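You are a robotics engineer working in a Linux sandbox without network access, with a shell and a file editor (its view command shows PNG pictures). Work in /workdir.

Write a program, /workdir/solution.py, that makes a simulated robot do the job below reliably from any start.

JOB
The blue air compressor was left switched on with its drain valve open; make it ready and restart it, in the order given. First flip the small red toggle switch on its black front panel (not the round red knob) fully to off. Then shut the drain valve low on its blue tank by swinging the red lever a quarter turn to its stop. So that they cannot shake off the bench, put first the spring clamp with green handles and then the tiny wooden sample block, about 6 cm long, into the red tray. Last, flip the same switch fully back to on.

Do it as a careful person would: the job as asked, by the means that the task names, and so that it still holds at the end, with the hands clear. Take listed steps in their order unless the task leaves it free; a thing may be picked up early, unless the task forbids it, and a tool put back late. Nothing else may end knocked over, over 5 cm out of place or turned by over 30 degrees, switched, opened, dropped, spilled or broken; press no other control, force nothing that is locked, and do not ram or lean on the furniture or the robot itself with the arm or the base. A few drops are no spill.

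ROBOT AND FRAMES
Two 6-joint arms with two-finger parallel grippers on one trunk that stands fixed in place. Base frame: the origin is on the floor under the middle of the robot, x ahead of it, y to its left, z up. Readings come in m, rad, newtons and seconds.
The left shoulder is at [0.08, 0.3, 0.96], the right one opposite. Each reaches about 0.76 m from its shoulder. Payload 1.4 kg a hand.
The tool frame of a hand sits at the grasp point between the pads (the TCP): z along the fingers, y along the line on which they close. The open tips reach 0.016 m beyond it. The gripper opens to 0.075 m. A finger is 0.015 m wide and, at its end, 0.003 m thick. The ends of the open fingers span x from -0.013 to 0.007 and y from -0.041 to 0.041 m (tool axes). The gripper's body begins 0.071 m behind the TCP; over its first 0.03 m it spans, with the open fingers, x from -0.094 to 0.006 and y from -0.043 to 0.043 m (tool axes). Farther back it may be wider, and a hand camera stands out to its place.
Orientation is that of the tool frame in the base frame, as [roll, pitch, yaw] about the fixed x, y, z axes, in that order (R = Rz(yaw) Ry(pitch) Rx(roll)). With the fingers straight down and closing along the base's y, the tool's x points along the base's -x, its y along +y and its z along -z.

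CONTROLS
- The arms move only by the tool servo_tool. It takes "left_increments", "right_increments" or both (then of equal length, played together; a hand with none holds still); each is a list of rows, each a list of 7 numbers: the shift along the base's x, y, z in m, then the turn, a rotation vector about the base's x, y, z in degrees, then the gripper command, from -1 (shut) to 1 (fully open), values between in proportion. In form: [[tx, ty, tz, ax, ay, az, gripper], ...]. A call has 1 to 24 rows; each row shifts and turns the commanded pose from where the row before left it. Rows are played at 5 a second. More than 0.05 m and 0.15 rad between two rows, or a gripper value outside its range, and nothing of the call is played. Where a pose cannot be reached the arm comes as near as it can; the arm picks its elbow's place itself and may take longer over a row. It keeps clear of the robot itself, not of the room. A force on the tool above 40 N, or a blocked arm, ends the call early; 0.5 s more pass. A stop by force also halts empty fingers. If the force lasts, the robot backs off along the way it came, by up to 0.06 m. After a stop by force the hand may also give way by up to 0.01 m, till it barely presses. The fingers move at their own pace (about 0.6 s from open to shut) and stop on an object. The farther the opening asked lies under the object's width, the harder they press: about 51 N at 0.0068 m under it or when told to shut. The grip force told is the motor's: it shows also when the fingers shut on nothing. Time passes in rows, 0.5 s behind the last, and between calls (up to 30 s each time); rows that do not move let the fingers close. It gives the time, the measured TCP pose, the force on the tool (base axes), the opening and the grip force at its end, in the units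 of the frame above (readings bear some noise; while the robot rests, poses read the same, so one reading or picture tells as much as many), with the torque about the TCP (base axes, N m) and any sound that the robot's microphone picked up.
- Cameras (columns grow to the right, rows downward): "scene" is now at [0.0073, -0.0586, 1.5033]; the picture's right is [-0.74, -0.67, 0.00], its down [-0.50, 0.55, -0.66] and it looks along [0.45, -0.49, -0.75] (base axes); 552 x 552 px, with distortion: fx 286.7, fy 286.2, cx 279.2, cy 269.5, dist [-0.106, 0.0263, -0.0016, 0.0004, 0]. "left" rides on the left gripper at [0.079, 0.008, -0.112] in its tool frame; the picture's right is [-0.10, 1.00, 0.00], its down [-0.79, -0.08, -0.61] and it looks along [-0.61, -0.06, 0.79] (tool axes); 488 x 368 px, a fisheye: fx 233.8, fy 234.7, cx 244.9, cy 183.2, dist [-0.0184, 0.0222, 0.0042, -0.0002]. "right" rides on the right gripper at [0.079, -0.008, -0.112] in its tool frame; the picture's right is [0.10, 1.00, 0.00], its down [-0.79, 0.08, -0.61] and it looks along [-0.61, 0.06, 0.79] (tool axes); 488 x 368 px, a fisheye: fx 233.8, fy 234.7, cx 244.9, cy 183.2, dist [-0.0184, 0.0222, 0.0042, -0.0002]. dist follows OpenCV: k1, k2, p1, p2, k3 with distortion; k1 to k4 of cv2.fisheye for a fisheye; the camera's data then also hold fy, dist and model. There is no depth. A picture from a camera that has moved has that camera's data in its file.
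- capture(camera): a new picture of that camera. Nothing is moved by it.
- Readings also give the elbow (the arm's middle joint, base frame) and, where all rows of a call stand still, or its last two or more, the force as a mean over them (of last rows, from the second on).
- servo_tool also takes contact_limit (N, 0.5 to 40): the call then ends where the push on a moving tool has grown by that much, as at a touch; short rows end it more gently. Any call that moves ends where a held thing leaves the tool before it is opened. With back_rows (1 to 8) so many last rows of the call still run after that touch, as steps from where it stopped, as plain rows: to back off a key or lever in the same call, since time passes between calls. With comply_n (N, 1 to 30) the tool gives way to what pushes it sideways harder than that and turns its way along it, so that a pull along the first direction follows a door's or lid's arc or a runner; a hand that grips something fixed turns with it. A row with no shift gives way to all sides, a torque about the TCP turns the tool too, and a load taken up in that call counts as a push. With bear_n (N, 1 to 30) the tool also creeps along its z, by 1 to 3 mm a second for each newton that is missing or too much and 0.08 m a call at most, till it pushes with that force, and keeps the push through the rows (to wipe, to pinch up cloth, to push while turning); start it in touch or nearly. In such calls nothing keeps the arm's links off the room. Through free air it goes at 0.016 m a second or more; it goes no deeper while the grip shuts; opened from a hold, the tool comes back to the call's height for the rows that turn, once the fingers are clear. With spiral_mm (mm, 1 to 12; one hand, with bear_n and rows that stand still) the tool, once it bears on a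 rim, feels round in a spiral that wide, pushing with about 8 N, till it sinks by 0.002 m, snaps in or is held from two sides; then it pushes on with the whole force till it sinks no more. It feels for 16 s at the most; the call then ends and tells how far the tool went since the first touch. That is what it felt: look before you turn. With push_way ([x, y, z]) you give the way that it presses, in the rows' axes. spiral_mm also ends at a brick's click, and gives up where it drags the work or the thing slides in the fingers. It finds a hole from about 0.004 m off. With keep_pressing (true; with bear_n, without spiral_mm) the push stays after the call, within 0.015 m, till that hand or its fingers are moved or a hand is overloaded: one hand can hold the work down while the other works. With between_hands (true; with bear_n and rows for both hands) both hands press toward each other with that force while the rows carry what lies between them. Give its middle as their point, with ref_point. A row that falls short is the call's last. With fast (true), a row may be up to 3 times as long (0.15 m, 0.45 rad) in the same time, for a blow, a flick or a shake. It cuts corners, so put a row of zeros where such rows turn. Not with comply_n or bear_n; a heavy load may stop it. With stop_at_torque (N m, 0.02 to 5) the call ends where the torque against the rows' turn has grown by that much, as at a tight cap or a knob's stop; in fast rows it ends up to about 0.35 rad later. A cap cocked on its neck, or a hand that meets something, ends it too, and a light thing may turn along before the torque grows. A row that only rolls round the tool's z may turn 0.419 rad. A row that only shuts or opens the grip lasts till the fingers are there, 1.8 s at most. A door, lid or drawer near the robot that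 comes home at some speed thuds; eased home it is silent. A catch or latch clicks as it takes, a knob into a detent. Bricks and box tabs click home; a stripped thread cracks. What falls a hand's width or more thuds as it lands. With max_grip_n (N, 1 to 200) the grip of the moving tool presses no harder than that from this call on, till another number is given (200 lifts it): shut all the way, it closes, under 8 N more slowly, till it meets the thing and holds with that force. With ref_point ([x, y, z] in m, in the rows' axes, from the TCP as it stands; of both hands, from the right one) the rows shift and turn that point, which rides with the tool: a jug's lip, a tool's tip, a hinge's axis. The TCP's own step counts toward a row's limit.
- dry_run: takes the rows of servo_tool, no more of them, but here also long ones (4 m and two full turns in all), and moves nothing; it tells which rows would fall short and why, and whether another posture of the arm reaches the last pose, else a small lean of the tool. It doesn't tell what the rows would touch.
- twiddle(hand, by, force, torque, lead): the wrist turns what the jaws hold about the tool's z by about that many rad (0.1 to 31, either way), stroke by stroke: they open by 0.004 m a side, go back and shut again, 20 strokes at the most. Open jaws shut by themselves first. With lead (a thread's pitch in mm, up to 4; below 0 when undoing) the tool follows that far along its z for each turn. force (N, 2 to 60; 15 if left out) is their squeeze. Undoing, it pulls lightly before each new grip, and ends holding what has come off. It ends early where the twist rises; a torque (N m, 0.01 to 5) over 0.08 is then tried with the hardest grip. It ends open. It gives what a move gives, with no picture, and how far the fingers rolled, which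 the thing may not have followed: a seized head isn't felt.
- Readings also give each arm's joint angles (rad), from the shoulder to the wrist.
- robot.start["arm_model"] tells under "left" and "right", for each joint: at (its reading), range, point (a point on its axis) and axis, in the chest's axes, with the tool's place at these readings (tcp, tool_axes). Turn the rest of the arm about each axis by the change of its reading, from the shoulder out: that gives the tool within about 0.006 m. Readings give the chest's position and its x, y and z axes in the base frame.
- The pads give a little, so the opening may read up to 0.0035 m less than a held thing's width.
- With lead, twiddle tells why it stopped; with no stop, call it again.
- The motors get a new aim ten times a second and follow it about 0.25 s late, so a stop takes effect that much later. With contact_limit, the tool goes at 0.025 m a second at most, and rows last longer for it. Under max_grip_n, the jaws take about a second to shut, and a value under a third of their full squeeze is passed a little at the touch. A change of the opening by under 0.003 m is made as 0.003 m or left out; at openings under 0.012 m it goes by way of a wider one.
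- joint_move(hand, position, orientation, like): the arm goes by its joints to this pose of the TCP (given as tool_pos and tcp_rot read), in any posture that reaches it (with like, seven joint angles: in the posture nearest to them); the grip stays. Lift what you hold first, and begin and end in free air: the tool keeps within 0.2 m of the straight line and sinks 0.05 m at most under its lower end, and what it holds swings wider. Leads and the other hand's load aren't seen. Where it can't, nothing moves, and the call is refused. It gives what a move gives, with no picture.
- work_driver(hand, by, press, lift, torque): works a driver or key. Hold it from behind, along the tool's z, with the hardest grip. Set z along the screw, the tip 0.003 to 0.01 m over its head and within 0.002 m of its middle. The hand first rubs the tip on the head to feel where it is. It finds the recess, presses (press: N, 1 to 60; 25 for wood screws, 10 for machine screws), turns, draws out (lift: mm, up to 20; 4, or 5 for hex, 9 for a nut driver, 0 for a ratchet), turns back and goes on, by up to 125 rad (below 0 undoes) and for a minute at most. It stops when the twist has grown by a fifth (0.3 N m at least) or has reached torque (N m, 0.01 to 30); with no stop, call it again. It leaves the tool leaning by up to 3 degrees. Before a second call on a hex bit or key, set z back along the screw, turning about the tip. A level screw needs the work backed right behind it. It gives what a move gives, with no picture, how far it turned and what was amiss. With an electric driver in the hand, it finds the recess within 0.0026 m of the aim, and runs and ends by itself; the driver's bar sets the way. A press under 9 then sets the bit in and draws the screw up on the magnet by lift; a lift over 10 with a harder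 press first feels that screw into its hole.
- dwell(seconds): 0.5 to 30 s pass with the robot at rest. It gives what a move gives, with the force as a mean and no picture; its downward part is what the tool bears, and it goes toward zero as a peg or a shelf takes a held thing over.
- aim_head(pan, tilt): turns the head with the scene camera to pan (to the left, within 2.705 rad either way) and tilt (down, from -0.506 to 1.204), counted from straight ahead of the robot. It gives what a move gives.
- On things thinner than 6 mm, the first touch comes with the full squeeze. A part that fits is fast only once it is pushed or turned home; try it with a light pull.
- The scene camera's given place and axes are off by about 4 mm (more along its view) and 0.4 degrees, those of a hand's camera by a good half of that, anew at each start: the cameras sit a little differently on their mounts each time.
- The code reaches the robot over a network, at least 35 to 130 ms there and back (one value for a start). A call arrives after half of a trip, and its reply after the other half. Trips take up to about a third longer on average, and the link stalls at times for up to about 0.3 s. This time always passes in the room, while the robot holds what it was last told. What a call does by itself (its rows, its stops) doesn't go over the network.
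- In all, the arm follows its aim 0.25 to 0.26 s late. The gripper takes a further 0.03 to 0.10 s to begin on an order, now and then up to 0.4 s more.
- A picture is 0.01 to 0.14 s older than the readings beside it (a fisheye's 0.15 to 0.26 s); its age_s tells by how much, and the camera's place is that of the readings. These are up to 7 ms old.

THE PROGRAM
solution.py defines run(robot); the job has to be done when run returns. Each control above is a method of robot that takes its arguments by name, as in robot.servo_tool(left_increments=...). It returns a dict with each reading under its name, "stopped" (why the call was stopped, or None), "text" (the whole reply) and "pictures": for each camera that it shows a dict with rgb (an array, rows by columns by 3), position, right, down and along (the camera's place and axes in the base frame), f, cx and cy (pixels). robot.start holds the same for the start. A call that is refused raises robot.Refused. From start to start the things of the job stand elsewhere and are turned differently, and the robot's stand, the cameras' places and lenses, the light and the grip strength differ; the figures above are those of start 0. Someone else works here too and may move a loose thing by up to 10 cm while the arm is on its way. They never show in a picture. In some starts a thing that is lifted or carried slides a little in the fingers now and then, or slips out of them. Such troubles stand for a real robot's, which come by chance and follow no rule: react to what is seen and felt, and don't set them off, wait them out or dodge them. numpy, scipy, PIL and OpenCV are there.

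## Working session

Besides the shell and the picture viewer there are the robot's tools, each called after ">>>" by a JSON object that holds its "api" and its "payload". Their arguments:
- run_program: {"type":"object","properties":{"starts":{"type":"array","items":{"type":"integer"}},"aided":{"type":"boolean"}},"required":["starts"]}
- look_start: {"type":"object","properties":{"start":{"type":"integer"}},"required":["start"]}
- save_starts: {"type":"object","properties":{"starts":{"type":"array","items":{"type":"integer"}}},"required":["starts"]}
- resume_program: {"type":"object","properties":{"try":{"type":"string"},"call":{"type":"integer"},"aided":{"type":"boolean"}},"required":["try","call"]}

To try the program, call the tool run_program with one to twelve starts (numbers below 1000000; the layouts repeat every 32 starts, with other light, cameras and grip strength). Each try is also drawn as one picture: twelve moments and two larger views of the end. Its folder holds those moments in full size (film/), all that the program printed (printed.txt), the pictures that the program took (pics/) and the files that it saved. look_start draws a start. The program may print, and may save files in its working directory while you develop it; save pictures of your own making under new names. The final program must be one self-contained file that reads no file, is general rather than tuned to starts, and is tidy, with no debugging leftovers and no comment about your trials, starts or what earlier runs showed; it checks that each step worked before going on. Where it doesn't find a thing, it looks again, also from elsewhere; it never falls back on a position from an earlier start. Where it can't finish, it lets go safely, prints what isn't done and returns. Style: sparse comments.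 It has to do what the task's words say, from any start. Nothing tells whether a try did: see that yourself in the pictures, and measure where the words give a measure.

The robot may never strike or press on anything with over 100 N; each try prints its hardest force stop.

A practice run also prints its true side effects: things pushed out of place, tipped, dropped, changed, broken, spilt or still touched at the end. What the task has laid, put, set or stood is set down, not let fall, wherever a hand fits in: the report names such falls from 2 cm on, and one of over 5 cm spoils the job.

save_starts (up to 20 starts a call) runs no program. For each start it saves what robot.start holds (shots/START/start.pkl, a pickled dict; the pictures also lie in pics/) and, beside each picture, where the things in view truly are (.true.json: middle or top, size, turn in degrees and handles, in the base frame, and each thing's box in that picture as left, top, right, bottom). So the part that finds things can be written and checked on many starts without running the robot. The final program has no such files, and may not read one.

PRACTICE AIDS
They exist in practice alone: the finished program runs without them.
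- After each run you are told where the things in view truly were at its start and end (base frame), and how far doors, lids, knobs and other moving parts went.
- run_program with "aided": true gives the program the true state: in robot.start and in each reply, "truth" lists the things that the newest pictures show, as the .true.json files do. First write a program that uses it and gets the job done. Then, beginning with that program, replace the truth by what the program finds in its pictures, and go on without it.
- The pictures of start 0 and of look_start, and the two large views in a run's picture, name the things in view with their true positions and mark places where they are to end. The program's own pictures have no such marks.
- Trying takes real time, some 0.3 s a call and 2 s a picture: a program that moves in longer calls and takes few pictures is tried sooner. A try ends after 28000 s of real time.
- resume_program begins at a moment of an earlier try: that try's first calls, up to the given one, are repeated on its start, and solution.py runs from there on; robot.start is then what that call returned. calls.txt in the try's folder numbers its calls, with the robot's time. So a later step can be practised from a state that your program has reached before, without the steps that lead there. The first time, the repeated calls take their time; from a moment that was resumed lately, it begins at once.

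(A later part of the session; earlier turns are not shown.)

>>> {"api": "run_program", "payload": {"starts": [128,138,135,140,145,129,133,134,139,148,154,157], "aided": true}}

```text
start 128: the program ran to its end; ended at 307 s after 174 calls; force stops 0; side effects: none; picture: runs/029_start128/film.png
truly, at the start (base frame, m): tank drain valve middle [0.634, -0.621, 0.951], turned to 90.0 degrees (shut 0.0, open 90.0); spring clamp middle [0.391, -0.35, 0.89], turned 75.0 degrees; reject tray middle [0.398, -0.603, 0.91], turned 45.0 degrees; oak sample middle [0.317, -0.47, 0.889], turned 48.0 degrees; spring clamp handle middle [0.432, -0.352, 0.89], turned to -0.0 degrees (shut 0.0, open 38.0); vise screw middle [0.685, 0.118, 0.888], turned to 3547.5 degrees (shut 0.0, open 7200.0); pulls drawer middle [0.347, -0.662, 0.761], slid to 0.0 (shut 0.0, open 0.328); newel block middle [0.693, -0.269, 0.924], turned -55.0 degrees; nailer magazine middle [0.289, -0.714, 0.904], slid to 0.0 (shut 0.0, open 0.11); vise jaw middle [0.757, 0.092, 0.955], slid to 0.0493 (shut 0.0, open 0.1)
truly, at the end (base frame, m): tank drain valve middle [0.621, -0.634, 0.931], turned to -0.0 degrees (shut 0.0, open 90.0); spring clamp middle [0.359, -0.594, 0.894], turned 75.0 degrees; reject tray middle [0.398, -0.603, 0.91], turned 45.0 degrees; oak sample middle [0.462, -0.585, 0.893], turned -135.0 degrees; nailer safety nose middle [0.211, -0.624, 0.906], slid to -0.0 (shut 0.0, open 0.006); nailer trigger middle [0.162, -0.749, 0.906], slid to -0.0 (shut 0.0, open 0.006); brad nailer middle [0.206, -0.765, 0.906], turned 45.0 degrees; nailer magazine middle [0.289, -0.714, 0.904], slid to 0.0 (shut 0.0, open 0.11); nailer magazine catch middle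 [0.345, -0.751, 0.906], turned to -0.0 degrees (shut 0.0, open 14.0); spring clamp handle middle [0.4, -0.596, 0.894], turned to -0.0 degrees (shut 0.0, open 38.0)
truly, parts that move: tank drain valve turns from 0 (shut) to 90 (open) degrees: 90 at the start, -0 to 90 on the way, -0 at the end; spring clamp handle turns from 0 (shut) to 38 (open) degrees: -0 at the start, -0 to -0 on the way, -0 at the end; vise screw turns from 0 (shut) to 7200 (open) degrees: 3547.5 at the start, 3547.5 to 3547.5 on the way, 3547.5 at the end; pulls drawer slides from 0 (shut) to 328 (open) mm: 0 at the start, 0 to 0 on the way, 0 at the end; nailer magazine slides from 0 (shut) to 110 (open) mm: 0 at the start, 0 to 0 on the way, 0 at the end; vise jaw slides from 0 (shut) to 100 (open) mm: 49.3 at the start, 49.3 to 49.3 on the way, 49.3 at the end; air regulator knob turns from -90 (shut) to 90 (open) degrees: 45 at the start, 45 to 45 on the way, 45 at the end; safety valve ring slides from 0 (shut) to 8 (open) mm: -0 at the start, -0 to -0 on the way, -0 at the end
Done: switch off
Done: drain valve shut
Done: clamp into the tray
Done: block into the tray
Done: switch on

start 138: the program ran to its end; ended at 324 s after 194 calls; force stops 0; side effects: none; picture: runs/029_start138/film.png
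truly, at the start (base frame, m): tank drain valve middle [0.634, -0.621, 0.951], turned to 90.0 degrees (shut 0.0, open 90.0); spring clamp middle [0.476, -0.359, 0.89], turned 40.0 degrees; reject tray middle [0.398, -0.603, 0.91], turned 45.0 degrees; oak sample middle [0.304, -0.508, 0.889], turned 171.0 degrees; spring clamp handle middle [0.508, -0.384, 0.89], turned to -0.0 degrees (shut 0.0, open 38.0); vise screw middle [0.685, 0.118, 0.888], turned to 3547.5 degrees (shut 0.0, open 7200.0); pulls drawer middle [0.347, -0.662, 0.761], slid to 0.0 (shut 0.0, open 0.328); newel block middle [0.693, -0.269, 0.924], turned -55.0 degrees; nailer magazine middle [0.289, -0.714, 0.904], slid to 0.0 (shut 0.0, open 0.11); vise jaw middle [0.757, 0.092, 0.955], slid to 0.0493 (shut 0.0, open 0.1)
truly, at the end (base frame, m): tank drain valve middle [0.621, -0.634, 0.931], turned to -0.0 degrees (shut 0.0, open 90.0); spring clamp middle [0.384, -0.613, 0.894], turned 44.0 degrees; reject tray middle [0.398, -0.603, 0.91], turned 45.0 degrees; oak sample middle [0.392, -0.55, 0.893], turned -134.0 degrees; nailer safety nose middle [0.211, -0.624, 0.906], slid to -0.0 (shut 0.0, open 0.006); brad nailer middle [0.206, -0.765, 0.906], turned 45.0 degrees; nailer magazine middle [0.289, -0.714, 0.904], slid to 0.0 (shut 0.0, open 0.11); nailer magazine catch middle [0.345, -0.751, 0.906], turned to -0.0 degrees (shut 0.0, open 14.0); spring clamp handle middle [0.418, -0.636, 0.894], turned to -0.0 degrees (shut 0.0, open 38.0); vise screw middle [0.685, 0.118, 0.888], turned to 3547.5 degrees (shut 0.0, open 7200.0)
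truly, parts that move: tank drain valve turns from 0 (shut) to 90 (open) degrees: 90 at the start, -0 to 90 on the way, -0 at the end; spring clamp handle turns from 0 (shut) to 38 (open) degrees: -0 at the start, -0 to -0 on the way, -0 at the end; vise screw turns from 0 (shut) to 7200 (open) degrees: 3547.5 at the start, 3547.5 to 3547.5 on the way, 3547.5 at the end; pulls drawer slides from 0 (shut) to 328 (open) mm: 0 at the start, 0 to 0 on the way, 0 at the end; nailer magazine slides from 0 (shut) to 110 (open) mm: 0 at the start, 0 to 0 on the way, 0 at the end; vise jaw slides from 0 (shut) to 100 (open) mm: 49.3 at the start, 49.3 to 49.3 on the way, 49.3 at the end; air regulator knob turns from -90 (shut) to 90 (open) degrees: 45 at the start, 45 to 45 on the way, 45 at the end; safety valve ring slides from 0 (shut) to 8 (open) mm: -0 at the start, -0 to -0 on the way, -0 at the end
Done: switch off
Done: drain valve shut
Done: clamp into the tray
Done: block into the tray
Done: switch on

start 135: the program crashed; ended at 495 s after 421 calls; force stops 0; side effects: none; picture: runs/029_start135/film.png
truly, at the start (base frame, m): compressor switch middle [0.637, 0.609, 1.064], turned to 24.0 degrees (shut -24.0, open 24.0); tank drain valve middle [0.621, 0.634, 0.951], turned to 90.0 degrees (shut 0.0, open 90.0); spring clamp middle [0.385, 0.482, 0.89], turned 44.0 degrees; reject tray middle [0.603, 0.398, 0.91], turned 135.0 degrees; oak sample middle [0.468, 0.252, 0.889], turned 141.0 degrees; spring clamp handle middle [0.419, 0.459, 0.89], turned to -0.0 degrees (shut 0.0, open 38.0); nailer safety nose middle [0.624, 0.211, 0.906], slid to -0.0 (shut 0.0, open 0.006); pulls drawer middle [0.662, 0.347, 0.761], slid to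 0.0 (shut 0.0, open 0.328); nailer magazine middle [0.714, 0.289, 0.904], slid to 0.0 (shut 0.0, open 0.11)
truly, at the end (base frame, m): compressor switch middle [0.637, 0.609, 1.052], turned to -24.0 degrees (shut -24.0, open 24.0); tank drain valve middle [0.621, 0.634, 0.951], turned to 90.0 degrees (shut 0.0, open 90.0); spring clamp middle [0.385, 0.482, 0.89], turned 44.0 degrees; reject tray middle [0.603, 0.398, 0.91], turned 135.0 degrees; oak sample middle [0.468, 0.252, 0.889], turned 141.0 degrees; air regulator knob middle [0.576, 0.675, 1.058], turned to 45.0 degrees (shut -90.0, open 90.0); air compressor middle [0.641, 0.74, 1.057], turned -45.0 degrees; safety valve ring middle [0.498, 0.739, 1.058], slid to -0.0 (shut 0.0, open 0.008); spring clamp handle middle [0.419, 0.459, 0.89], turned to -0.0 degrees (shut 0.0, open 38.0); nailer magazine catch middle [0.751, 0.345, 0.906], turned to -0.0 degrees (shut 0.0, open 14.0); power cord middle [0.492, 0.915, 0.898]; pulls drawer middle [0.662, 0.347, 0.761], slid to 0.0 (shut 0.0, open 0.328); newel block middle [0.269, 0.693, 0.924], turned 35.0 degrees; nailer magazine middle [0.714, 0.289, 0.904], slid to 0.0 (shut 0.0, open 0.11); air compressor plug middle [0.53, 1.025, 0.931], turned -45.0 degrees; nailer safety nose middle [0.624, 0.211, 0.906], slid to -0.0 (shut 0.0, open 0.006)
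truly, parts that move: compressor switch turns from -24 (shut) to 24 (open) degrees: 24 at the start, -24 to 24 on the way, -24 at the end; tank drain valve turns from 0 (shut) to 90 (open) degrees: 90 at the start, 90 to 90 on the way, 90 at the end; spring clamp handle turns from 0 (shut) to 38 (open) degrees: -0 at the start, -0 to -0 on the way, -0 at the end; nailer safety nose slides from 0 (shut) to 6 (open) mm: -0 at the start, -0 to -0 on the way, -0 at the end; pulls drawer slides from 0 (shut) to 328 (open) mm: 0 at the start, 0 to 0 on the way, 0 at the end; nailer magazine slides from 0 (shut) to 110 (open) mm: 0 at the start, 0 to 0 on the way, 0 at the end; air regulator knob turns from -90 (shut) to 90 (open) degrees: 45 at the start, 45 to 45 on the way, 45 at the end; safety valve ring slides from 0 (shut) to 8 (open) mm: -0 at the start, -0 to -0 on the way, -0 at the end
Done: switch off
Trouble: the valve did not get to its stop
Trouble: the valve did not get to its stop
dev call limit

start 140: the program ran to its end; ended at 386 s after 194 calls; force stops 0; side effects: none; picture: runs/029_start140/film.png
truly, at the start (base frame, m): compressor switch middle [0.637, 0.609, 1.064], turned to 24.0 degrees (shut -24.0, open 24.0); tank drain valve middle [0.621, 0.634, 0.951], turned to 90.0 degrees (shut 0.0, open 90.0); spring clamp middle [0.301, 0.554, 0.89], turned -138.0 degrees; reject tray middle [0.603, 0.398, 0.91], turned 135.0 degrees; oak sample middle [0.425, 0.363, 0.889], turned -138.0 degrees; nailer safety nose middle [0.624, 0.211, 0.906], slid to -0.0 (shut 0.0, open 0.006); pulls drawer middle [0.662, 0.347, 0.761], slid to 0.0 (shut 0.0, open 0.328); newel block middle [0.269, 0.693, 0.924], turned 35.0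 degrees; nailer magazine middle [0.714, 0.289, 0.904], slid to 0.0 (shut 0.0, open 0.11)
truly, at the end (base frame, m): compressor switch middle [0.637, 0.609, 1.064], turned to 24.0 degrees (shut -24.0, open 24.0); tank drain valve middle [0.634, 0.621, 0.931], turned to -0.0 degrees (shut 0.0, open 90.0); spring clamp middle [0.604, 0.402, 0.894], turned 135.0 degrees; reject tray middle [0.604, 0.399, 0.91], turned 134.0 degrees; oak sample middle [0.53, 0.422, 0.893], turned 135.0 degrees; vise jaw middle [-0.092, 0.757, 0.955], slid to 0.0493 (shut 0.0, open 0.1); vise screw middle [-0.118, 0.685, 0.888], turned to 3547.5 degrees (shut 0.0, open 7200.0); newel block middle [0.269, 0.693, 0.924], turned 35.0 degrees
truly, parts that move: compressor switch turns from -24 (shut) to 24 (open) degrees: 24 at the start, -24 to 24 on the way, 24 at the end; tank drain valve turns from 0 (shut) to 90 (open) degrees: 90 at the start, -0 to 90 on the way, -0 at the end; nailer safety nose slides from 0 (shut) to 6 (open) mm: -0 at the start, -0 to -0 on the way, -0 at the end; pulls drawer slides from 0 (shut) to 328 (open) mm: 0 at the start, 0 to 0 on the way, 0 at the end; nailer magazine slides from 0 (shut) to 110 (open) mm: 0 at the start, 0 to 0 on the way, 0 at the end; air regulator knob turns from -90 (shut) to 90 (open) degrees: 45 at the start, 45 to 45 on the way, 45 at the end; vise jaw slides from 0 (shut) to 100 (open) mm: 49.3 at the start, 49.3 to 49.3 on the way, 49.3 at the end; vise screw turns from 0 (shut) to 7200 (open) degrees: 3547.5 at the start, 3547.5 to 3547.5 on the way, 3547.5 at the end
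Done: switch off
Done: drain valve shut
Done: clamp into the tray
Done: block into the tray
Done: switch on

start 145: the program ran to its end; ended at 320 s after 179 calls; force stops 0; side effects: none; picture: runs/029_start145/film.png
truly, at the start (base frame, m): tank drain valve middle [0.55, 0.705, 0.951], turned to 90.0 degrees (shut 0.0, open 90.0); spring clamp middle [0.25, 0.494, 0.89], turned -49.0 degrees; reject tray middle [0.532, 0.469, 0.91], turned 135.0 degrees; oak sample middle [0.39, 0.427, 0.889], turned -120.0 degrees; spring clamp handle middle [0.226, 0.462, 0.89], turned to -0.0 degrees (shut 0.0, open 38.0); nailer safety nose middle [0.553, 0.282, 0.906], slid to -0.0 (shut 0.0, open 0.006); pulls drawer middle [0.592, 0.418, 0.761], slid to 0.0 (shut 0.0, open 0.328); nailer magazine middle [0.643, 0.36, 0.904], slid to 0.0 (shut 0.0, open 0.11); nailer trigger middle [0.678, 0.233, 0.906], slid to -0.0 (shut 0.0, open 0.006); brad nailer middle [0.694, 0.277, 0.906], turned 135.0 degrees
truly, at the end (base frame, m): compressor switch middle [0.567, 0.68, 1.064], turned to 24.0 degrees (shut -24.0, open 24.0); tank drain valve middle [0.564, 0.692, 0.931], turned to -0.0 degrees (shut 0.0, open 90.0); spring clamp middle [0.546, 0.472, 0.894], turned 121.0 degrees; reject tray middle [0.532, 0.469, 0.91], turned 135.0 degrees; oak sample middle [0.485, 0.477, 0.893], turned 120.0 degrees; newel block middle [0.198, 0.764, 0.924], turned 35.0 degrees; vise jaw middle [-0.162, 0.828, 0.955], slid to 0.0493 (shut 0.0, open 0.1); vise screw middle [-0.189, 0.756, 0.888], turned to 3547.5 degrees (shut 0.0, open 7200.0)
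truly, parts that move: tank drain valve turns from 0 (shut) to 90 (open) degrees: 90 at the start, -0 to 90 on the way, -0 at the end; spring clamp handle turns from 0 (shut) to 38 (open) degrees: -0 at the start, -0 to -0 on the way, -0 at the end; nailer safety nose slides from 0 (shut) to 6 (open) mm: -0 at the start, -0 to -0 on the way, -0 at the end; pulls drawer slides from 0 (shut) to 328 (open) mm: 0 at the start, 0 to 0 on the way, 0 at the end; nailer magazine slides from 0 (shut) to 110 (open) mm: 0 at the start, 0 to 0 on the way, 0 at the end; nailer trigger slides from 0 (shut) to 6 (open) mm: -0 at the start, -0 to -0 on the way, -0 at the end; vise jaw slides from 0 (shut) to 100 (open) mm: 49.3 at the start, 49.3 to 49.3 on the way, 49.3 at the end; vise screw turns from 0 (shut) to 7200 (open) degrees: 3547.5 at the start, 3547.5 to 3547.5 on the way, 3547.5 at the end
Done: switch off
Done: drain valve shut
Done: clamp into the tray
Done: block into the tray
Done: switch on

start 129: the program ran to its end; ended at 322 s after 201 calls; force stops 0; side effects: none; picture: runs/029_start129/film.png
truly, at the start (base frame, m): compressor switch middle [0.731, 0.13, 1.064], turned to 24.0 degrees (shut -24.0, open 24.0); tank drain valve middle [0.737, 0.16, 0.951], turned to 90.0 degrees (shut 0.0, open 90.0); spring clamp middle [0.504, 0.248, 0.89], turned 156.0 degrees; reject tray middle [0.558, 0.005, 0.91], turned 90.0 degrees; oak sample middle [0.386, 0.098, 0.889], turned -127.0 degrees; nailer trigger middle [0.494, -0.265, 0.906], slid to -0.0 (shut 0.0, open 0.006); brad nailer middle [0.537, -0.245, 0.906], turned 90.0 degrees; spring clamp handle middle [0.513, 0.287, 0.89], turned to -0.0 degrees (shut 0.0, open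 38.0); nailer safety nose middle [0.44, -0.142, 0.906], slid to -0.0 (shut 0.0, open 0.006); newel block middle [0.53, 0.45, 0.924], turned -10.0 degrees; nailer magazine middle [0.56, -0.151, 0.904], slid to 0.0 (shut 0.0, open 0.11); niche back middle [0.43, -0.6, 0.886], turned -93.0 degrees; nailer magazine catch middle [0.625, -0.136, 0.906], turned to -0.0 degrees (shut 0.0, open 14.0); pulls drawer middle [0.564, -0.073, 0.761], slid to 0.0 (shut 0.0, open 0.328); hinges drawer middle [0.564, 0.543, 0.761], slid to 0.0 (shut 0.0, open 0.328)
truly, at the end (base frame, m): compressor switch middle [0.731, 0.13, 1.064], turned to 24.0 degrees (shut -24.0, open 24.0); tank drain valve middle [0.737, 0.141, 0.931], turned to -0.0 degrees (shut 0.0, open 90.0); spring clamp middle [0.561, -0.008, 0.894], turned 89.0 degrees; reject tray middle [0.558, 0.005, 0.91], turned 90.0 degrees; oak sample middle [0.519, 0.049, 0.893], turned -90.0 degrees; vise jaw middle [0.32, 0.75, 0.955], slid to 0.0493 (shut 0.0, open 0.1); niche back middle [0.43, -0.6, 0.886], turned -93.0 degrees; vise screw middle [0.251, 0.718, 0.888], turned to 3547.5 degrees (shut 0.0, open 7200.0); brad nailer middle [0.537, -0.245, 0.906], turned 90.0 degrees; nailer trigger middle [0.494, -0.265, 0.906], slid to -0.0 (shut 0.0, open 0.006); staple gun lever middle [0.631, -0.654, 1.004], turned to -0.0 degrees (shut 0.0, open 24.0); newel block middle [0.53, 0.45, 0.924], turned -10.0 degrees; staple gun middle [0.63, -0.658, 0.927], turned -100.0 degrees; nailer safety nose middle [0.44, -0.142, 0.906], slid to -0.0 (shut 0.0, open 0.006)
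truly, parts that move: compressor switch turns from -24 (shut) to 24 (open) degrees: 24 at the start, -24 to 24 on the way, 24 at the end; tank drain valve turns from 0 (shut) to 90 (open) degrees: 90 at the start, -0 to 90 on the way, -0 at the end; nailer trigger slides from 0 (shut) to 6 (open) mm: -0 at the start, -0 to -0 on the way, -0 at the end; spring clamp handle turns from 0 (shut) to 38 (open) degrees: -0 at the start, -0 to -0 on the way, -0 at the end; nailer safety nose slides from 0 (shut) to 6 (open) mm: -0 at the start, -0 to -0 on the way, -0 at the end; nailer magazine slides from 0 (shut) to 110 (open) mm: 0 at the start, 0 to 0 on the way, 0 at the end; nailer magazine catch turns from 0 (shut) to 14 (open) degrees: -0 at the start, -0 to -0 on the way, -0 at the end; pulls drawer slides from 0 (shut) to 328 (open) mm: 0 at the start, 0 to 0 on the way, 0 at the end
Done: switch off
Done: drain valve shut
Done: clamp into the tray
Done: block into the tray
Done: switch on

start 133: the program ran to its end; ended at 360 s after 206 calls; force stops 0; side effects: none; picture: runs/029_start133/film.png
truly, at the start (base frame, m): compressor switch middle [0.731, 0.13, 1.064], turned to 24.0 degrees (shut -24.0, open 24.0); tank drain valve middle [0.737, 0.16, 0.951], turned to 90.0 degrees (shut 0.0, open 90.0); spring clamp middle [0.371, 0.266, 0.89], turned -64.0 degrees; reject tray middle [0.558, 0.005, 0.91], turned 90.0 degrees; oak sample middle [0.576, 0.171, 0.889], turned 133.0 degrees; spring clamp handle middle [0.339, 0.241, 0.89], turned to -0.0 degrees (shut 0.0, open 38.0); nailer trigger middle [0.494, -0.265, 0.906], slid to -0.0 (shut 0.0, open 0.006); brad nailer middle [0.537, -0.245, 0.906], turned 90.0 degrees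; nailer safety nose middle [0.44, -0.142, 0.906], slid to -0.0 (shut 0.0, open 0.006); newel block middle [0.53, 0.45, 0.924], turned -10.0 degrees; nailer magazine middle [0.56, -0.151, 0.904], slid to 0.0 (shut 0.0, open 0.11); niche back middle [0.43, -0.6, 0.886], turned -93.0 degrees; hinges drawer middle [0.564, 0.543, 0.761], slid to 0.0 (shut 0.0, open 0.328); vise screw middle [0.251, 0.718, 0.888], turned to 3547.5 degrees (shut 0.0, open 7200.0); nailer magazine catch middle [0.625, -0.136, 0.906], turned to -0.0 degrees (shut 0.0, open 14.0); pulls drawer middle [0.564, -0.073, 0.761], slid to 0.0 (shut 0.0, open 0.328)
truly, at the end (base frame, m): compressor switch middle [0.731, 0.13, 1.064], turned to 24.0 degrees (shut -24.0, open 24.0); tank drain valve middle [0.738, 0.14, 0.931], turned to -0.0 degrees (shut 0.0, open 90.0); spring clamp middle [0.601, 0.021, 0.894], turned -76.0 degrees; reject tray middle [0.558, 0.005, 0.91], turned 90.0 degrees; oak sample middle [0.527, -0.035, 0.893], turned 180.0 degrees; vise jaw middle [0.32, 0.75, 0.955], slid to 0.0493 (shut 0.0, open 0.1); vise screw middle [0.251, 0.718, 0.888], turned to 3547.5 degrees (shut 0.0, open 7200.0); niche back middle [0.43, -0.6, 0.886], turned -93.0 degrees; brad nailer middle [0.537, -0.245, 0.906], turned 90.0 degrees; nailer trigger middle [0.494, -0.265, 0.906], slid to -0.0 (shut 0.0, open 0.006); staple gun lever middle [0.631, -0.654, 1.004], turned to -0.0 degrees (shut 0.0, open 24.0); newel block middle [0.53, 0.45, 0.924], turned -10.0 degrees; nailer safety nose middle [0.44, -0.142, 0.906], slid to -0.0 (shut 0.0, open 0.006); staple gun middle [0.63, -0.658, 0.927], turned -100.0 degrees; nailer magazine middle [0.56, -0.151, 0.904], slid to 0.0 (shut 0.0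, open 0.11)
truly, parts that move: compressor switch turns from -24 (shut) to 24 (open) degrees: 24 at the start, -24 to 24 on the way, 24 at the end; tank drain valve turns from 0 (shut) to 90 (open) degrees: 90 at the start, -0 to 90 on the way, -0 at the end; spring clamp handle turns from 0 (shut) to 38 (open) degrees: -0 at the start, -0 to -0 on the way, -0 at the end; nailer trigger slides from 0 (shut) to 6 (open) mm: -0 at the start, -0 to -0 on the way, -0 at the end; nailer safety nose slides from 0 (shut) to 6 (open) mm: -0 at the start, -0 to -0 on the way, -0 at the end; nailer magazine slides from 0 (shut) to 110 (open) mm: 0 at the start, 0 to 0 on the way, 0 at the end; hinges drawer slides from 0 (shut) to 328 (open) mm: 0 at the start, 0 to 0 on the way, 0 at the end; vise screw turns from 0 (shut) to 7200 (open) degrees: 3547.5 at the start, 3547.5 to 3547.5 on the way, 3547.5 at the end
Done: switch off
Done: drain valve shut
Done: clamp into the tray
Done: block into the tray
Done: switch on

start 134: the program ran to its end; ended at 406 s after 220 calls; force stops 0; side effects: none; picture: runs/029_start134/film.png
truly, at the start (base frame, m): compressor switch middle [0.681, 0.08, 1.064], turned to 24.0 degrees (shut -24.0, open 24.0); tank drain valve middle [0.687, 0.11, 0.951], turned to 90.0 degrees (shut 0.0, open 90.0); spring clamp middle [0.528, 0.253, 0.89], turned -39.0 degrees; reject tray middle [0.508, -0.045, 0.91], turned 90.0 degrees; oak sample middle [0.38, -0.048, 0.889], turned 57.0 degrees; newel block middle [0.48, 0.4, 0.924], turned -10.0 degrees; spring clamp handle middle [0.51, 0.217, 0.89], turned to -0.0 degrees (shut 0.0, open 38.0); niche back middle [0.38, -0.65, 0.886], turned -93.0 degrees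; nailer trigger middle [0.444, -0.315, 0.906], slid to -0.0 (shut 0.0, open 0.006); brad nailer middle [0.487, -0.295, 0.906], turned 90.0 degrees; nailer safety nose middle [0.39, -0.192, 0.906], slid to -0.0 (shut 0.0, open 0.006); safety valve ring middle [0.675, 0.27, 1.058], slid to -0.0 (shut 0.0, open 0.008); hinges drawer middle [0.514, 0.493, 0.761], slid to 0.0 (shut 0.0, open 0.328); nailer magazine middle [0.51, -0.201, 0.904], slid to 0.0 (shut 0.0, open 0.11); air regulator knob middle [0.685, 0.17, 1.058], turned to 45.0 degrees (shut -90.0, open 90.0); vise screw middle [0.201, 0.668, 0.888], turned to 3547.5 degrees (shut 0.0, open 7200.0)
truly, at the end (base frame, m): compressor switch middle [0.681, 0.08, 1.064], turned to 24.0 degrees (shut -24.0, open 24.0); tank drain valve middle [0.688, 0.09, 0.931], turned to -0.0 degrees (shut 0.0, open 90.0); spring clamp middle [0.544, -0.033, 0.894], turned -91.0 degrees; reject tray middle [0.508, -0.045, 0.91], turned 90.0 degrees; oak sample middle [0.47, -0.084, 0.893], turned -89.0 degrees; vise jaw middle [0.27, 0.7, 0.955], slid to 0.0493 (shut 0.0, open 0.1); brad nailer middle [0.487, -0.295, 0.906], turned 90.0 degrees; nailer trigger middle [0.444, -0.315, 0.906], slid to -0.0 (shut 0.0, open 0.006); vise screw middle [0.201, 0.668, 0.888], turned to 3547.5 degrees (shut 0.0, open 7200.0); newel block middle [0.48, 0.4, 0.924], turned -10.0 degrees; nailer safety nose middle [0.39, -0.192, 0.906], slid to -0.0 (shut 0.0, open 0.006); nailer magazine middle [0.51, -0.201, 0.904], slid to 0.0 (shut 0.0, open 0.11); niche back middle [0.38, -0.65, 0.886], turned -93.0 degrees; staple gun lever middle [0.581, -0.704, 1.004], turned to -0.0 degrees (shut 0.0, open 24.0); nailer magazine catch middle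 [0.575, -0.186, 0.906], turned to -0.0 degrees (shut 0.0, open 14.0); staple gun middle [0.58, -0.708, 0.927], turned -100.0 degrees
truly, parts that move: compressor switch turns from -24 (shut) to 24 (open) degrees: 24 at the start, -24 to 24 on the way, 24 at the end; tank drain valve turns from 0 (shut) to 90 (open) degrees: 90 at the start, -0 to 90 on the way, -0 at the end; spring clamp handle turns from 0 (shut) to 38 (open) degrees: -0 at the start, -0 to -0 on the way, -0 at the end; nailer trigger slides from 0 (shut) to 6 (open) mm: -0 at the start, -0 to -0 on the way, -0 at the end; nailer safety nose slides from 0 (shut) to 6 (open) mm: -0 at the start, -0 to -0 on the way, -0 at the end; safety valve ring slides from 0 (shut) to 8 (open) mm: -0 at the start, -0 to -0 on the way, -0 at the end; hinges drawer slides from 0 (shut) to 328 (open) mm: 0 at the start, 0 to 0 on the way, 0 at the end; nailer magazine slides from 0 (shut) to 110 (open) mm: 0 at the start, 0 to 0 on the way, 0 at the end
Done: switch off
Done: drain valve shut
Done: clamp into the tray
Done: block into the tray
Done: switch on

start 139: the program ran to its end; ended at 524 s after 359 calls; force stops 0; side effects: none; picture: runs/029_start139/film.png
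truly, at the start (base frame, m): compressor switch middle [0.731, 0.13, 1.064], turned to 24.0 degrees (shut -24.0, open 24.0); tank drain valve middle [0.737, 0.16, 0.951], turned to 90.0 degrees (shut 0.0, open 90.0); spring clamp middle [0.395, 0.287, 0.89], turned 54.0 degrees; reject tray middle [0.558, 0.005, 0.91], turned 90.0 degrees; oak sample middle [0.4, 0.099, 0.889], turned 125.0 degrees; spring clamp handle middle [0.432, 0.271, 0.89], turned to -0.0 degrees (shut 0.0, open 38.0); nailer trigger middle [0.494, -0.265, 0.906], slid to -0.0 (shut 0.0, open 0.006); brad nailer middle [0.537, -0.245, 0.906], turned 90.0 degrees; nailer safety nose middle [0.44, -0.142, 0.906], slid to -0.0 (shut 0.0, open 0.006); newel block middle [0.53, 0.45, 0.924], turned -10.0 degrees; nailer magazine middle [0.56, -0.151, 0.904], slid to 0.0 (shut 0.0, open 0.11); niche back middle [0.43, -0.6, 0.886], turned -93.0 degrees; nailer magazine catch middle [0.625, -0.136, 0.906], turned to -0.0 degrees (shut 0.0, open 14.0); pulls drawer middle [0.564, -0.073, 0.761], slid to 0.0 (shut 0.0, open 0.328); hinges drawer middle [0.564, 0.543, 0.761], slid to 0.0 (shut 0.0, open 0.328)
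truly, at the end (base frame, m): compressor switch middle [0.731, 0.13, 1.064], turned to 24.0 degrees (shut -24.0, open 24.0); tank drain valve middle [0.738, 0.14, 0.931], turned to -0.0 degrees (shut 0.0, open 90.0); spring clamp middle [0.604, 0.027, 0.894], turned -75.0 degrees; reject tray middle [0.559, 0.005, 0.91], turned 90.0 degrees; oak sample middle [0.523, -0.043, 0.893], turned 90.0 degrees; vise jaw middle [0.32, 0.75, 0.955], slid to 0.0493 (shut 0.0, open 0.1); vise screw middle [0.251, 0.718, 0.888], turned to 3547.5 degrees (shut 0.0, open 7200.0); brad nailer middle [0.537, -0.245, 0.906], turned 90.0 degrees; nailer trigger middle [0.494, -0.265, 0.906], slid to -0.0 (shut 0.0, open 0.006); niche back middle [0.43, -0.6, 0.886], turned -93.0 degrees; staple gun lever middle [0.631, -0.654, 1.004], turned to -0.0 degrees (shut 0.0, open 24.0); nailer safety nose middle [0.44, -0.142, 0.906], slid to -0.0 (shut 0.0, open 0.006); newel block middle [0.53, 0.45, 0.924], turned -10.0 degrees; nailer magazine middle [0.56, -0.151, 0.904], slid to 0.0 (shut 0.0, open 0.11); staple gun middle [0.63, -0.658, 0.927], turned -100.0 degrees
truly, parts that move: compressor switch turns from -24 (shut) to 24 (open) degrees: 24 at the start, -24 to 24 on the way, 24 at the end; tank drain valve turns from 0 (shut) to 90 (open) degrees: 90 at the start, -0 to 90 on the way, -0 at the end; spring clamp handle turns from 0 (shut) to 38 (open) degrees: -0 at the start, -0 to -0 on the way, -0 at the end; nailer trigger slides from 0 (shut) to 6 (open) mm: -0 at the start, -0 to -0 on the way, -0 at the end; nailer safety nose slides from 0 (shut) to 6 (open) mm: -0 at the start, -0 to -0 on the way, -0 at the end; nailer magazine slides from 0 (shut) to 110 (open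) mm: 0 at the start, 0 to 0 on the way, 0 at the end; nailer magazine catch turns from 0 (shut) to 14 (open) degrees: -0 at the start, -0 to -0 on the way, -0 at the end; pulls drawer slides from 0 (shut) to 328 (open) mm: 0 at the start, 0 to 0 on the way, 0 at the end
Done: switch off
Trouble: the valve did not get to its stop
Done: drain valve shut
Done: clamp into the tray
Done: block into the tray
Done: switch on

start 148: the program ran to its end; ended at 341 s after 188 calls; force stops 0; side effects: none; picture: runs/029_start148/film.png
truly, at the start (base frame, m): compressor switch middle [0.731, 0.13, 1.064], turned to 24.0 degrees (shut -24.0, open 24.0); tank drain valve middle [0.737, 0.16, 0.951], turned to 90.0 degrees (shut 0.0, open 90.0); spring clamp middle [0.366, 0.176, 0.89], turned -102.0 degrees; reject tray middle [0.558, 0.005, 0.91], turned 90.0 degrees; oak sample middle [0.416, 0.046, 0.889], turned -142.0 degrees; nailer trigger middle [0.494, -0.265, 0.906], slid to -0.0 (shut 0.0, open 0.006); brad nailer middle [0.537, -0.245, 0.906], turned 90.0 degrees; spring clamp handle middle [0.326, 0.175, 0.89], turned to -0.0 degrees (shut 0.0, open 38.0); nailer safety nose middle [0.44, -0.142, 0.906], slid to -0.0 (shut 0.0, open 0.006); newel block middle [0.53, 0.45, 0.924], turned -10.0 degrees; nailer magazine middle [0.56, -0.151, 0.904], slid to 0.0 (shut 0.0, open 0.11); niche back middle [0.43, -0.6, 0.886], turned -93.0 degrees; hinges drawer middle [0.564, 0.543, 0.761], slid to 0.0 (shut 0.0, open 0.328); nailer magazine catch middle [0.625, -0.136, 0.906], turned to -0.0 degrees (shut 0.0, open 14.0); pulls drawer middle [0.564, -0.073, 0.761], slid to 0.0 (shut 0.0, open 0.328)
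truly, at the end (base frame, m): compressor switch middle [0.731, 0.13, 1.064], turned to 24.0 degrees (shut -24.0, open 24.0); tank drain valve middle [0.738, 0.14, 0.931], turned to -0.0 degrees (shut 0.0, open 90.0); spring clamp middle [0.594, 0.019, 0.894], turned -61.0 degrees; reject tray middle [0.558, 0.005, 0.91], turned 90.0 degrees; oak sample middle [0.528, -0.059, 0.893], turned 164.0 degrees; vise jaw middle [0.32, 0.75, 0.955], slid to 0.0493 (shut 0.0, open 0.1); vise screw middle [0.251, 0.718, 0.888], turned to 3547.5 degrees (shut 0.0, open 7200.0); brad nailer middle [0.537, -0.245, 0.906], turned 90.0 degrees; nailer trigger middle [0.494, -0.265, 0.906], slid to -0.0 (shut 0.0, open 0.006); niche back middle [0.43, -0.6, 0.886], turned -93.0 degrees; staple gun lever middle [0.631, -0.654, 1.004], turned to -0.0 degrees (shut 0.0, open 24.0); newel block middle [0.53, 0.45, 0.924], turned -10.0 degrees; nailer safety nose middle [0.44, -0.142, 0.906], slid to -0.0 (shut 0.0, open 0.006); nailer magazine middle [0.56, -0.151, 0.904], slid to 0.0 (shut 0.0, open 0.11); staple gun middle [0.63, -0.658, 0.927], turned -100.0 degrees
truly, parts that move: compressor switch turns from -24 (shut) to 24 (open) degrees: 24 at the start, -24 to 24 on the way, 24 at the end; tank drain valve turns from 0 (shut) to 90 (open) degrees: 90 at the start, -0 to 90 on the way, -0 at the end; nailer trigger slides from 0 (shut) to 6 (open) mm: -0 at the start, -0 to -0 on the way, -0 at the end; spring clamp handle turns from 0 (shut) to 38 (open) degrees: -0 at the start, -0 to -0 on the way, -0 at the end; nailer safety nose slides from 0 (shut) to 6 (open) mm: -0 at the start, -0 to -0 on the way, -0 at the end; nailer magazine slides from 0 (shut) to 110 (open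) mm: 0 at the start, 0 to 0 on the way, 0 at the end; hinges drawer slides from 0 (shut) to 328 (open) mm: 0 at the start, 0 to 0 on the way, 0 at the end; nailer magazine catch turns from 0 (shut) to 14 (open) degrees: -0 at the start, -0 to -0 on the way, -0 at the end
Done: switch off
Done: drain valve shut
Done: clamp into the tray
Done: block into the tray
Done: switch on

start 154: the program ran to its end; ended at 356 s after 228 calls; force stops 1, the hardest at 40 N; side effects: none; picture: runs/029_start154/film.png
truly, at the start (base frame, m): compressor switch middle [0.731, 0.13, 1.064], turned to 24.0 degrees (shut -24.0, open 24.0); tank drain valve middle [0.737, 0.16, 0.951], turned to 90.0 degrees (shut 0.0, open 90.0); spring clamp middle [0.446, 0.373, 0.89], turned -5.0 degrees; reject tray middle [0.558, 0.005, 0.91], turned 90.0 degrees; oak sample middle [0.524, 0.211, 0.889], turned 58.0 degrees; spring clamp handle middle [0.451, 0.333, 0.89], turned to -0.0 degrees (shut 0.0, open 38.0); nailer trigger middle [0.494, -0.265, 0.906], slid to -0.0 (shut 0.0, open 0.006); brad nailer middle [0.537, -0.245, 0.906], turned 90.0 degrees; nailer safety nose middle [0.44, -0.142, 0.906], slid to -0.0 (shut 0.0, open 0.006); newel block middle [0.53, 0.45, 0.924], turned -10.0 degrees; nailer magazine middle [0.56, -0.151, 0.904], slid to 0.0 (shut 0.0, open 0.11); niche back middle [0.43, -0.6, 0.886], turned -93.0 degrees; nailer magazine catch middle [0.625, -0.136, 0.906], turned to -0.0 degrees (shut 0.0, open 14.0); pulls drawer middle [0.564, -0.073, 0.761], slid to 0.0 (shut 0.0, open 0.328); hinges drawer middle [0.564, 0.543, 0.761], slid to 0.0 (shut 0.0, open 0.328)
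truly, at the end (base frame, m): compressor switch middle [0.731, 0.13, 1.064], turned to 24.0 degrees (shut -24.0, open 24.0); tank drain valve middle [0.737, 0.141, 0.931], turned to -0.0 degrees (shut 0.0, open 90.0); spring clamp middle [0.551, 0.006, 0.894], turned 91.0 degrees; reject tray middle [0.558, 0.005, 0.91], turned 90.0 degrees; oak sample middle [0.515, 0.057, 0.893], turned 90.0 degrees; vise jaw middle [0.32, 0.75, 0.955], slid to 0.0493 (shut 0.0, open 0.1); vise screw middle [0.251, 0.718, 0.888], turned to 3547.5 degrees (shut 0.0, open 7200.0); niche back middle [0.43, -0.6, 0.886], turned -93.0 degrees; brad nailer middle [0.537, -0.245, 0.906], turned 90.0 degrees; nailer trigger middle [0.494, -0.265, 0.906], slid to -0.0 (shut 0.0, open 0.006); staple gun lever middle [0.631, -0.654, 1.004], turned to -0.0 degrees (shut 0.0, open 24.0); newel block middle [0.53, 0.45, 0.924], turned -10.0 degrees; staple gun middle [0.63, -0.658, 0.927], turned -100.0 degrees; nailer safety nose middle [0.44, -0.142, 0.906], slid to -0.0 (shut 0.0, open 0.006)
truly, parts that move: compressor switch turns from -24 (shut) to 24 (open) degrees: 24 at the start, -24 to 24 on the way, 24 at the end; tank drain valve turns from 0 (shut) to 90 (open) degrees: 90 at the start, -0 to 90 on the way, -0 at the end; spring clamp handle turns from 0 (shut) to 38 (open) degrees: -0 at the start, -0 to -0 on the way, -0 at the end; nailer trigger slides from 0 (shut) to 6 (open) mm: -0 at the start, -0 to -0 on the way, -0 at the end; nailer safety nose slides from 0 (shut) to 6 (open) mm: -0 at the start, -0 to -0 on the way, -0 at the end; nailer magazine slides from 0 (shut) to 110 (open) mm: 0 at the start, 0 to 0 on the way, 0 at the end; nailer magazine catch turns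 from 0 (shut) to 14 (open) degrees: -0 at the start, -0 to -0 on the way, -0 at the end; pulls drawer slides from 0 (shut) to 328 (open) mm: 0 at the start, 0 to 0 on the way, 0 at the end
Done: switch off
Done: drain valve shut
Done: clamp into the tray
Done: block into the tray
Done: switch on

start 157: the program ran to its end; ended at 306 s after 180 calls; force stops 0; side effects: none; picture: runs/029_start157/film.png
truly, at the start (base frame, m): compressor switch middle [0.731, 0.13, 1.064], turned to 24.0 degrees (shut -24.0, open 24.0); tank drain valve middle [0.737, 0.16, 0.951], turned to 90.0 degrees (shut 0.0, open 90.0); spring clamp middle [0.545, 0.279, 0.89], turned 81.0 degrees; reject tray middle [0.558, 0.005, 0.91], turned 90.0 degrees; oak sample middle [0.36, 0.147, 0.889], turned 70.0 degrees; nailer trigger middle [0.494, -0.265, 0.906], slid to -0.0 (shut 0.0, open 0.006); brad nailer middle [0.537, -0.245, 0.906], turned 90.0 degrees; nailer safety nose middle [0.44, -0.142, 0.906], slid to -0.0 (shut 0.0, open 0.006); newel block middle [0.53, 0.45, 0.924], turned -10.0 degrees; spring clamp handle middle [0.586, 0.281, 0.89], turned to -0.0 degrees (shut 0.0, open 38.0); nailer magazine middle [0.56, -0.151, 0.904], slid to 0.0 (shut 0.0, open 0.11); niche back middle [0.43, -0.6, 0.886], turned -93.0 degrees; nailer magazine catch middle [0.625, -0.136, 0.906], turned to -0.0 degrees (shut 0.0, open 14.0); pulls drawer middle [0.564, -0.073, 0.761], slid to 0.0 (shut 0.0, open 0.328); hinges drawer middle [0.564, 0.543, 0.761], slid to 0.0 (shut 0.0, open 0.328)
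truly, at the end (base frame, m): compressor switch middle [0.731, 0.13, 1.064], turned to 24.0 degrees (shut -24.0, open 24.0); tank drain valve middle [0.738, 0.14, 0.931], turned to -0.0 degrees (shut 0.0, open 90.0); spring clamp middle [0.543, 0.01, 0.894], turned 89.0 degrees; reject tray middle [0.555, 0.005, 0.91], turned 91.0 degrees; oak sample middle [0.507, 0.049, 0.893], turned 91.0 degrees; vise jaw middle [0.32, 0.75, 0.955], slid to 0.0493 (shut 0.0, open 0.1); vise screw middle [0.251, 0.718, 0.888], turned to 3547.5 degrees (shut 0.0, open 7200.0); niche back middle [0.43, -0.6, 0.886], turned -93.0 degrees; staple gun lever middle [0.631, -0.654, 1.004], turned to -0.0 degrees (shut 0.0, open 24.0); brad nailer middle [0.537, -0.245, 0.906], turned 90.0 degrees; nailer trigger middle [0.494, -0.265, 0.906], slid to -0.0 (shut 0.0, open 0.006); newel block middle [0.53, 0.45, 0.924], turned -10.0 degrees; staple gun middle [0.63, -0.658, 0.927], turned -100.0 degrees
truly, parts that move: compressor switch turns from -24 (shut) to 24 (open) degrees: 24 at the start, -24 to 24 on the way, 24 at the end; tank drain valve turns from 0 (shut) to 90 (open) degrees: 90 at the start, -0 to 90 on the way, -0 at the end; nailer trigger slides from 0 (shut) to 6 (open) mm: -0 at the start, -0 to -0 on the way, -0 at the end; nailer safety nose slides from 0 (shut) to 6 (open) mm: -0 at the start, -0 to -0 on the way, -0 at the end; spring clamp handle turns from 0 (shut) to 38 (open) degrees: -0 at the start, -0 to -0 on the way, -0 at the end; nailer magazine slides from 0 (shut) to 110 (open) mm: 0 at the start, 0 to 0 on the way, 0 at the end; nailer magazine catch turns from 0 (shut) to 14 (open) degrees: -0 at the start, -0 to -0 on the way, -0 at the end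; pulls drawer slides from 0 (shut) to 328 (open) mm: 0 at the start, 0 to 0 on the way, 0 at the end
Done: switch off
Done: drain valve shut
Done: clamp into the tray
Done: block into the tray
Done: switch on
```

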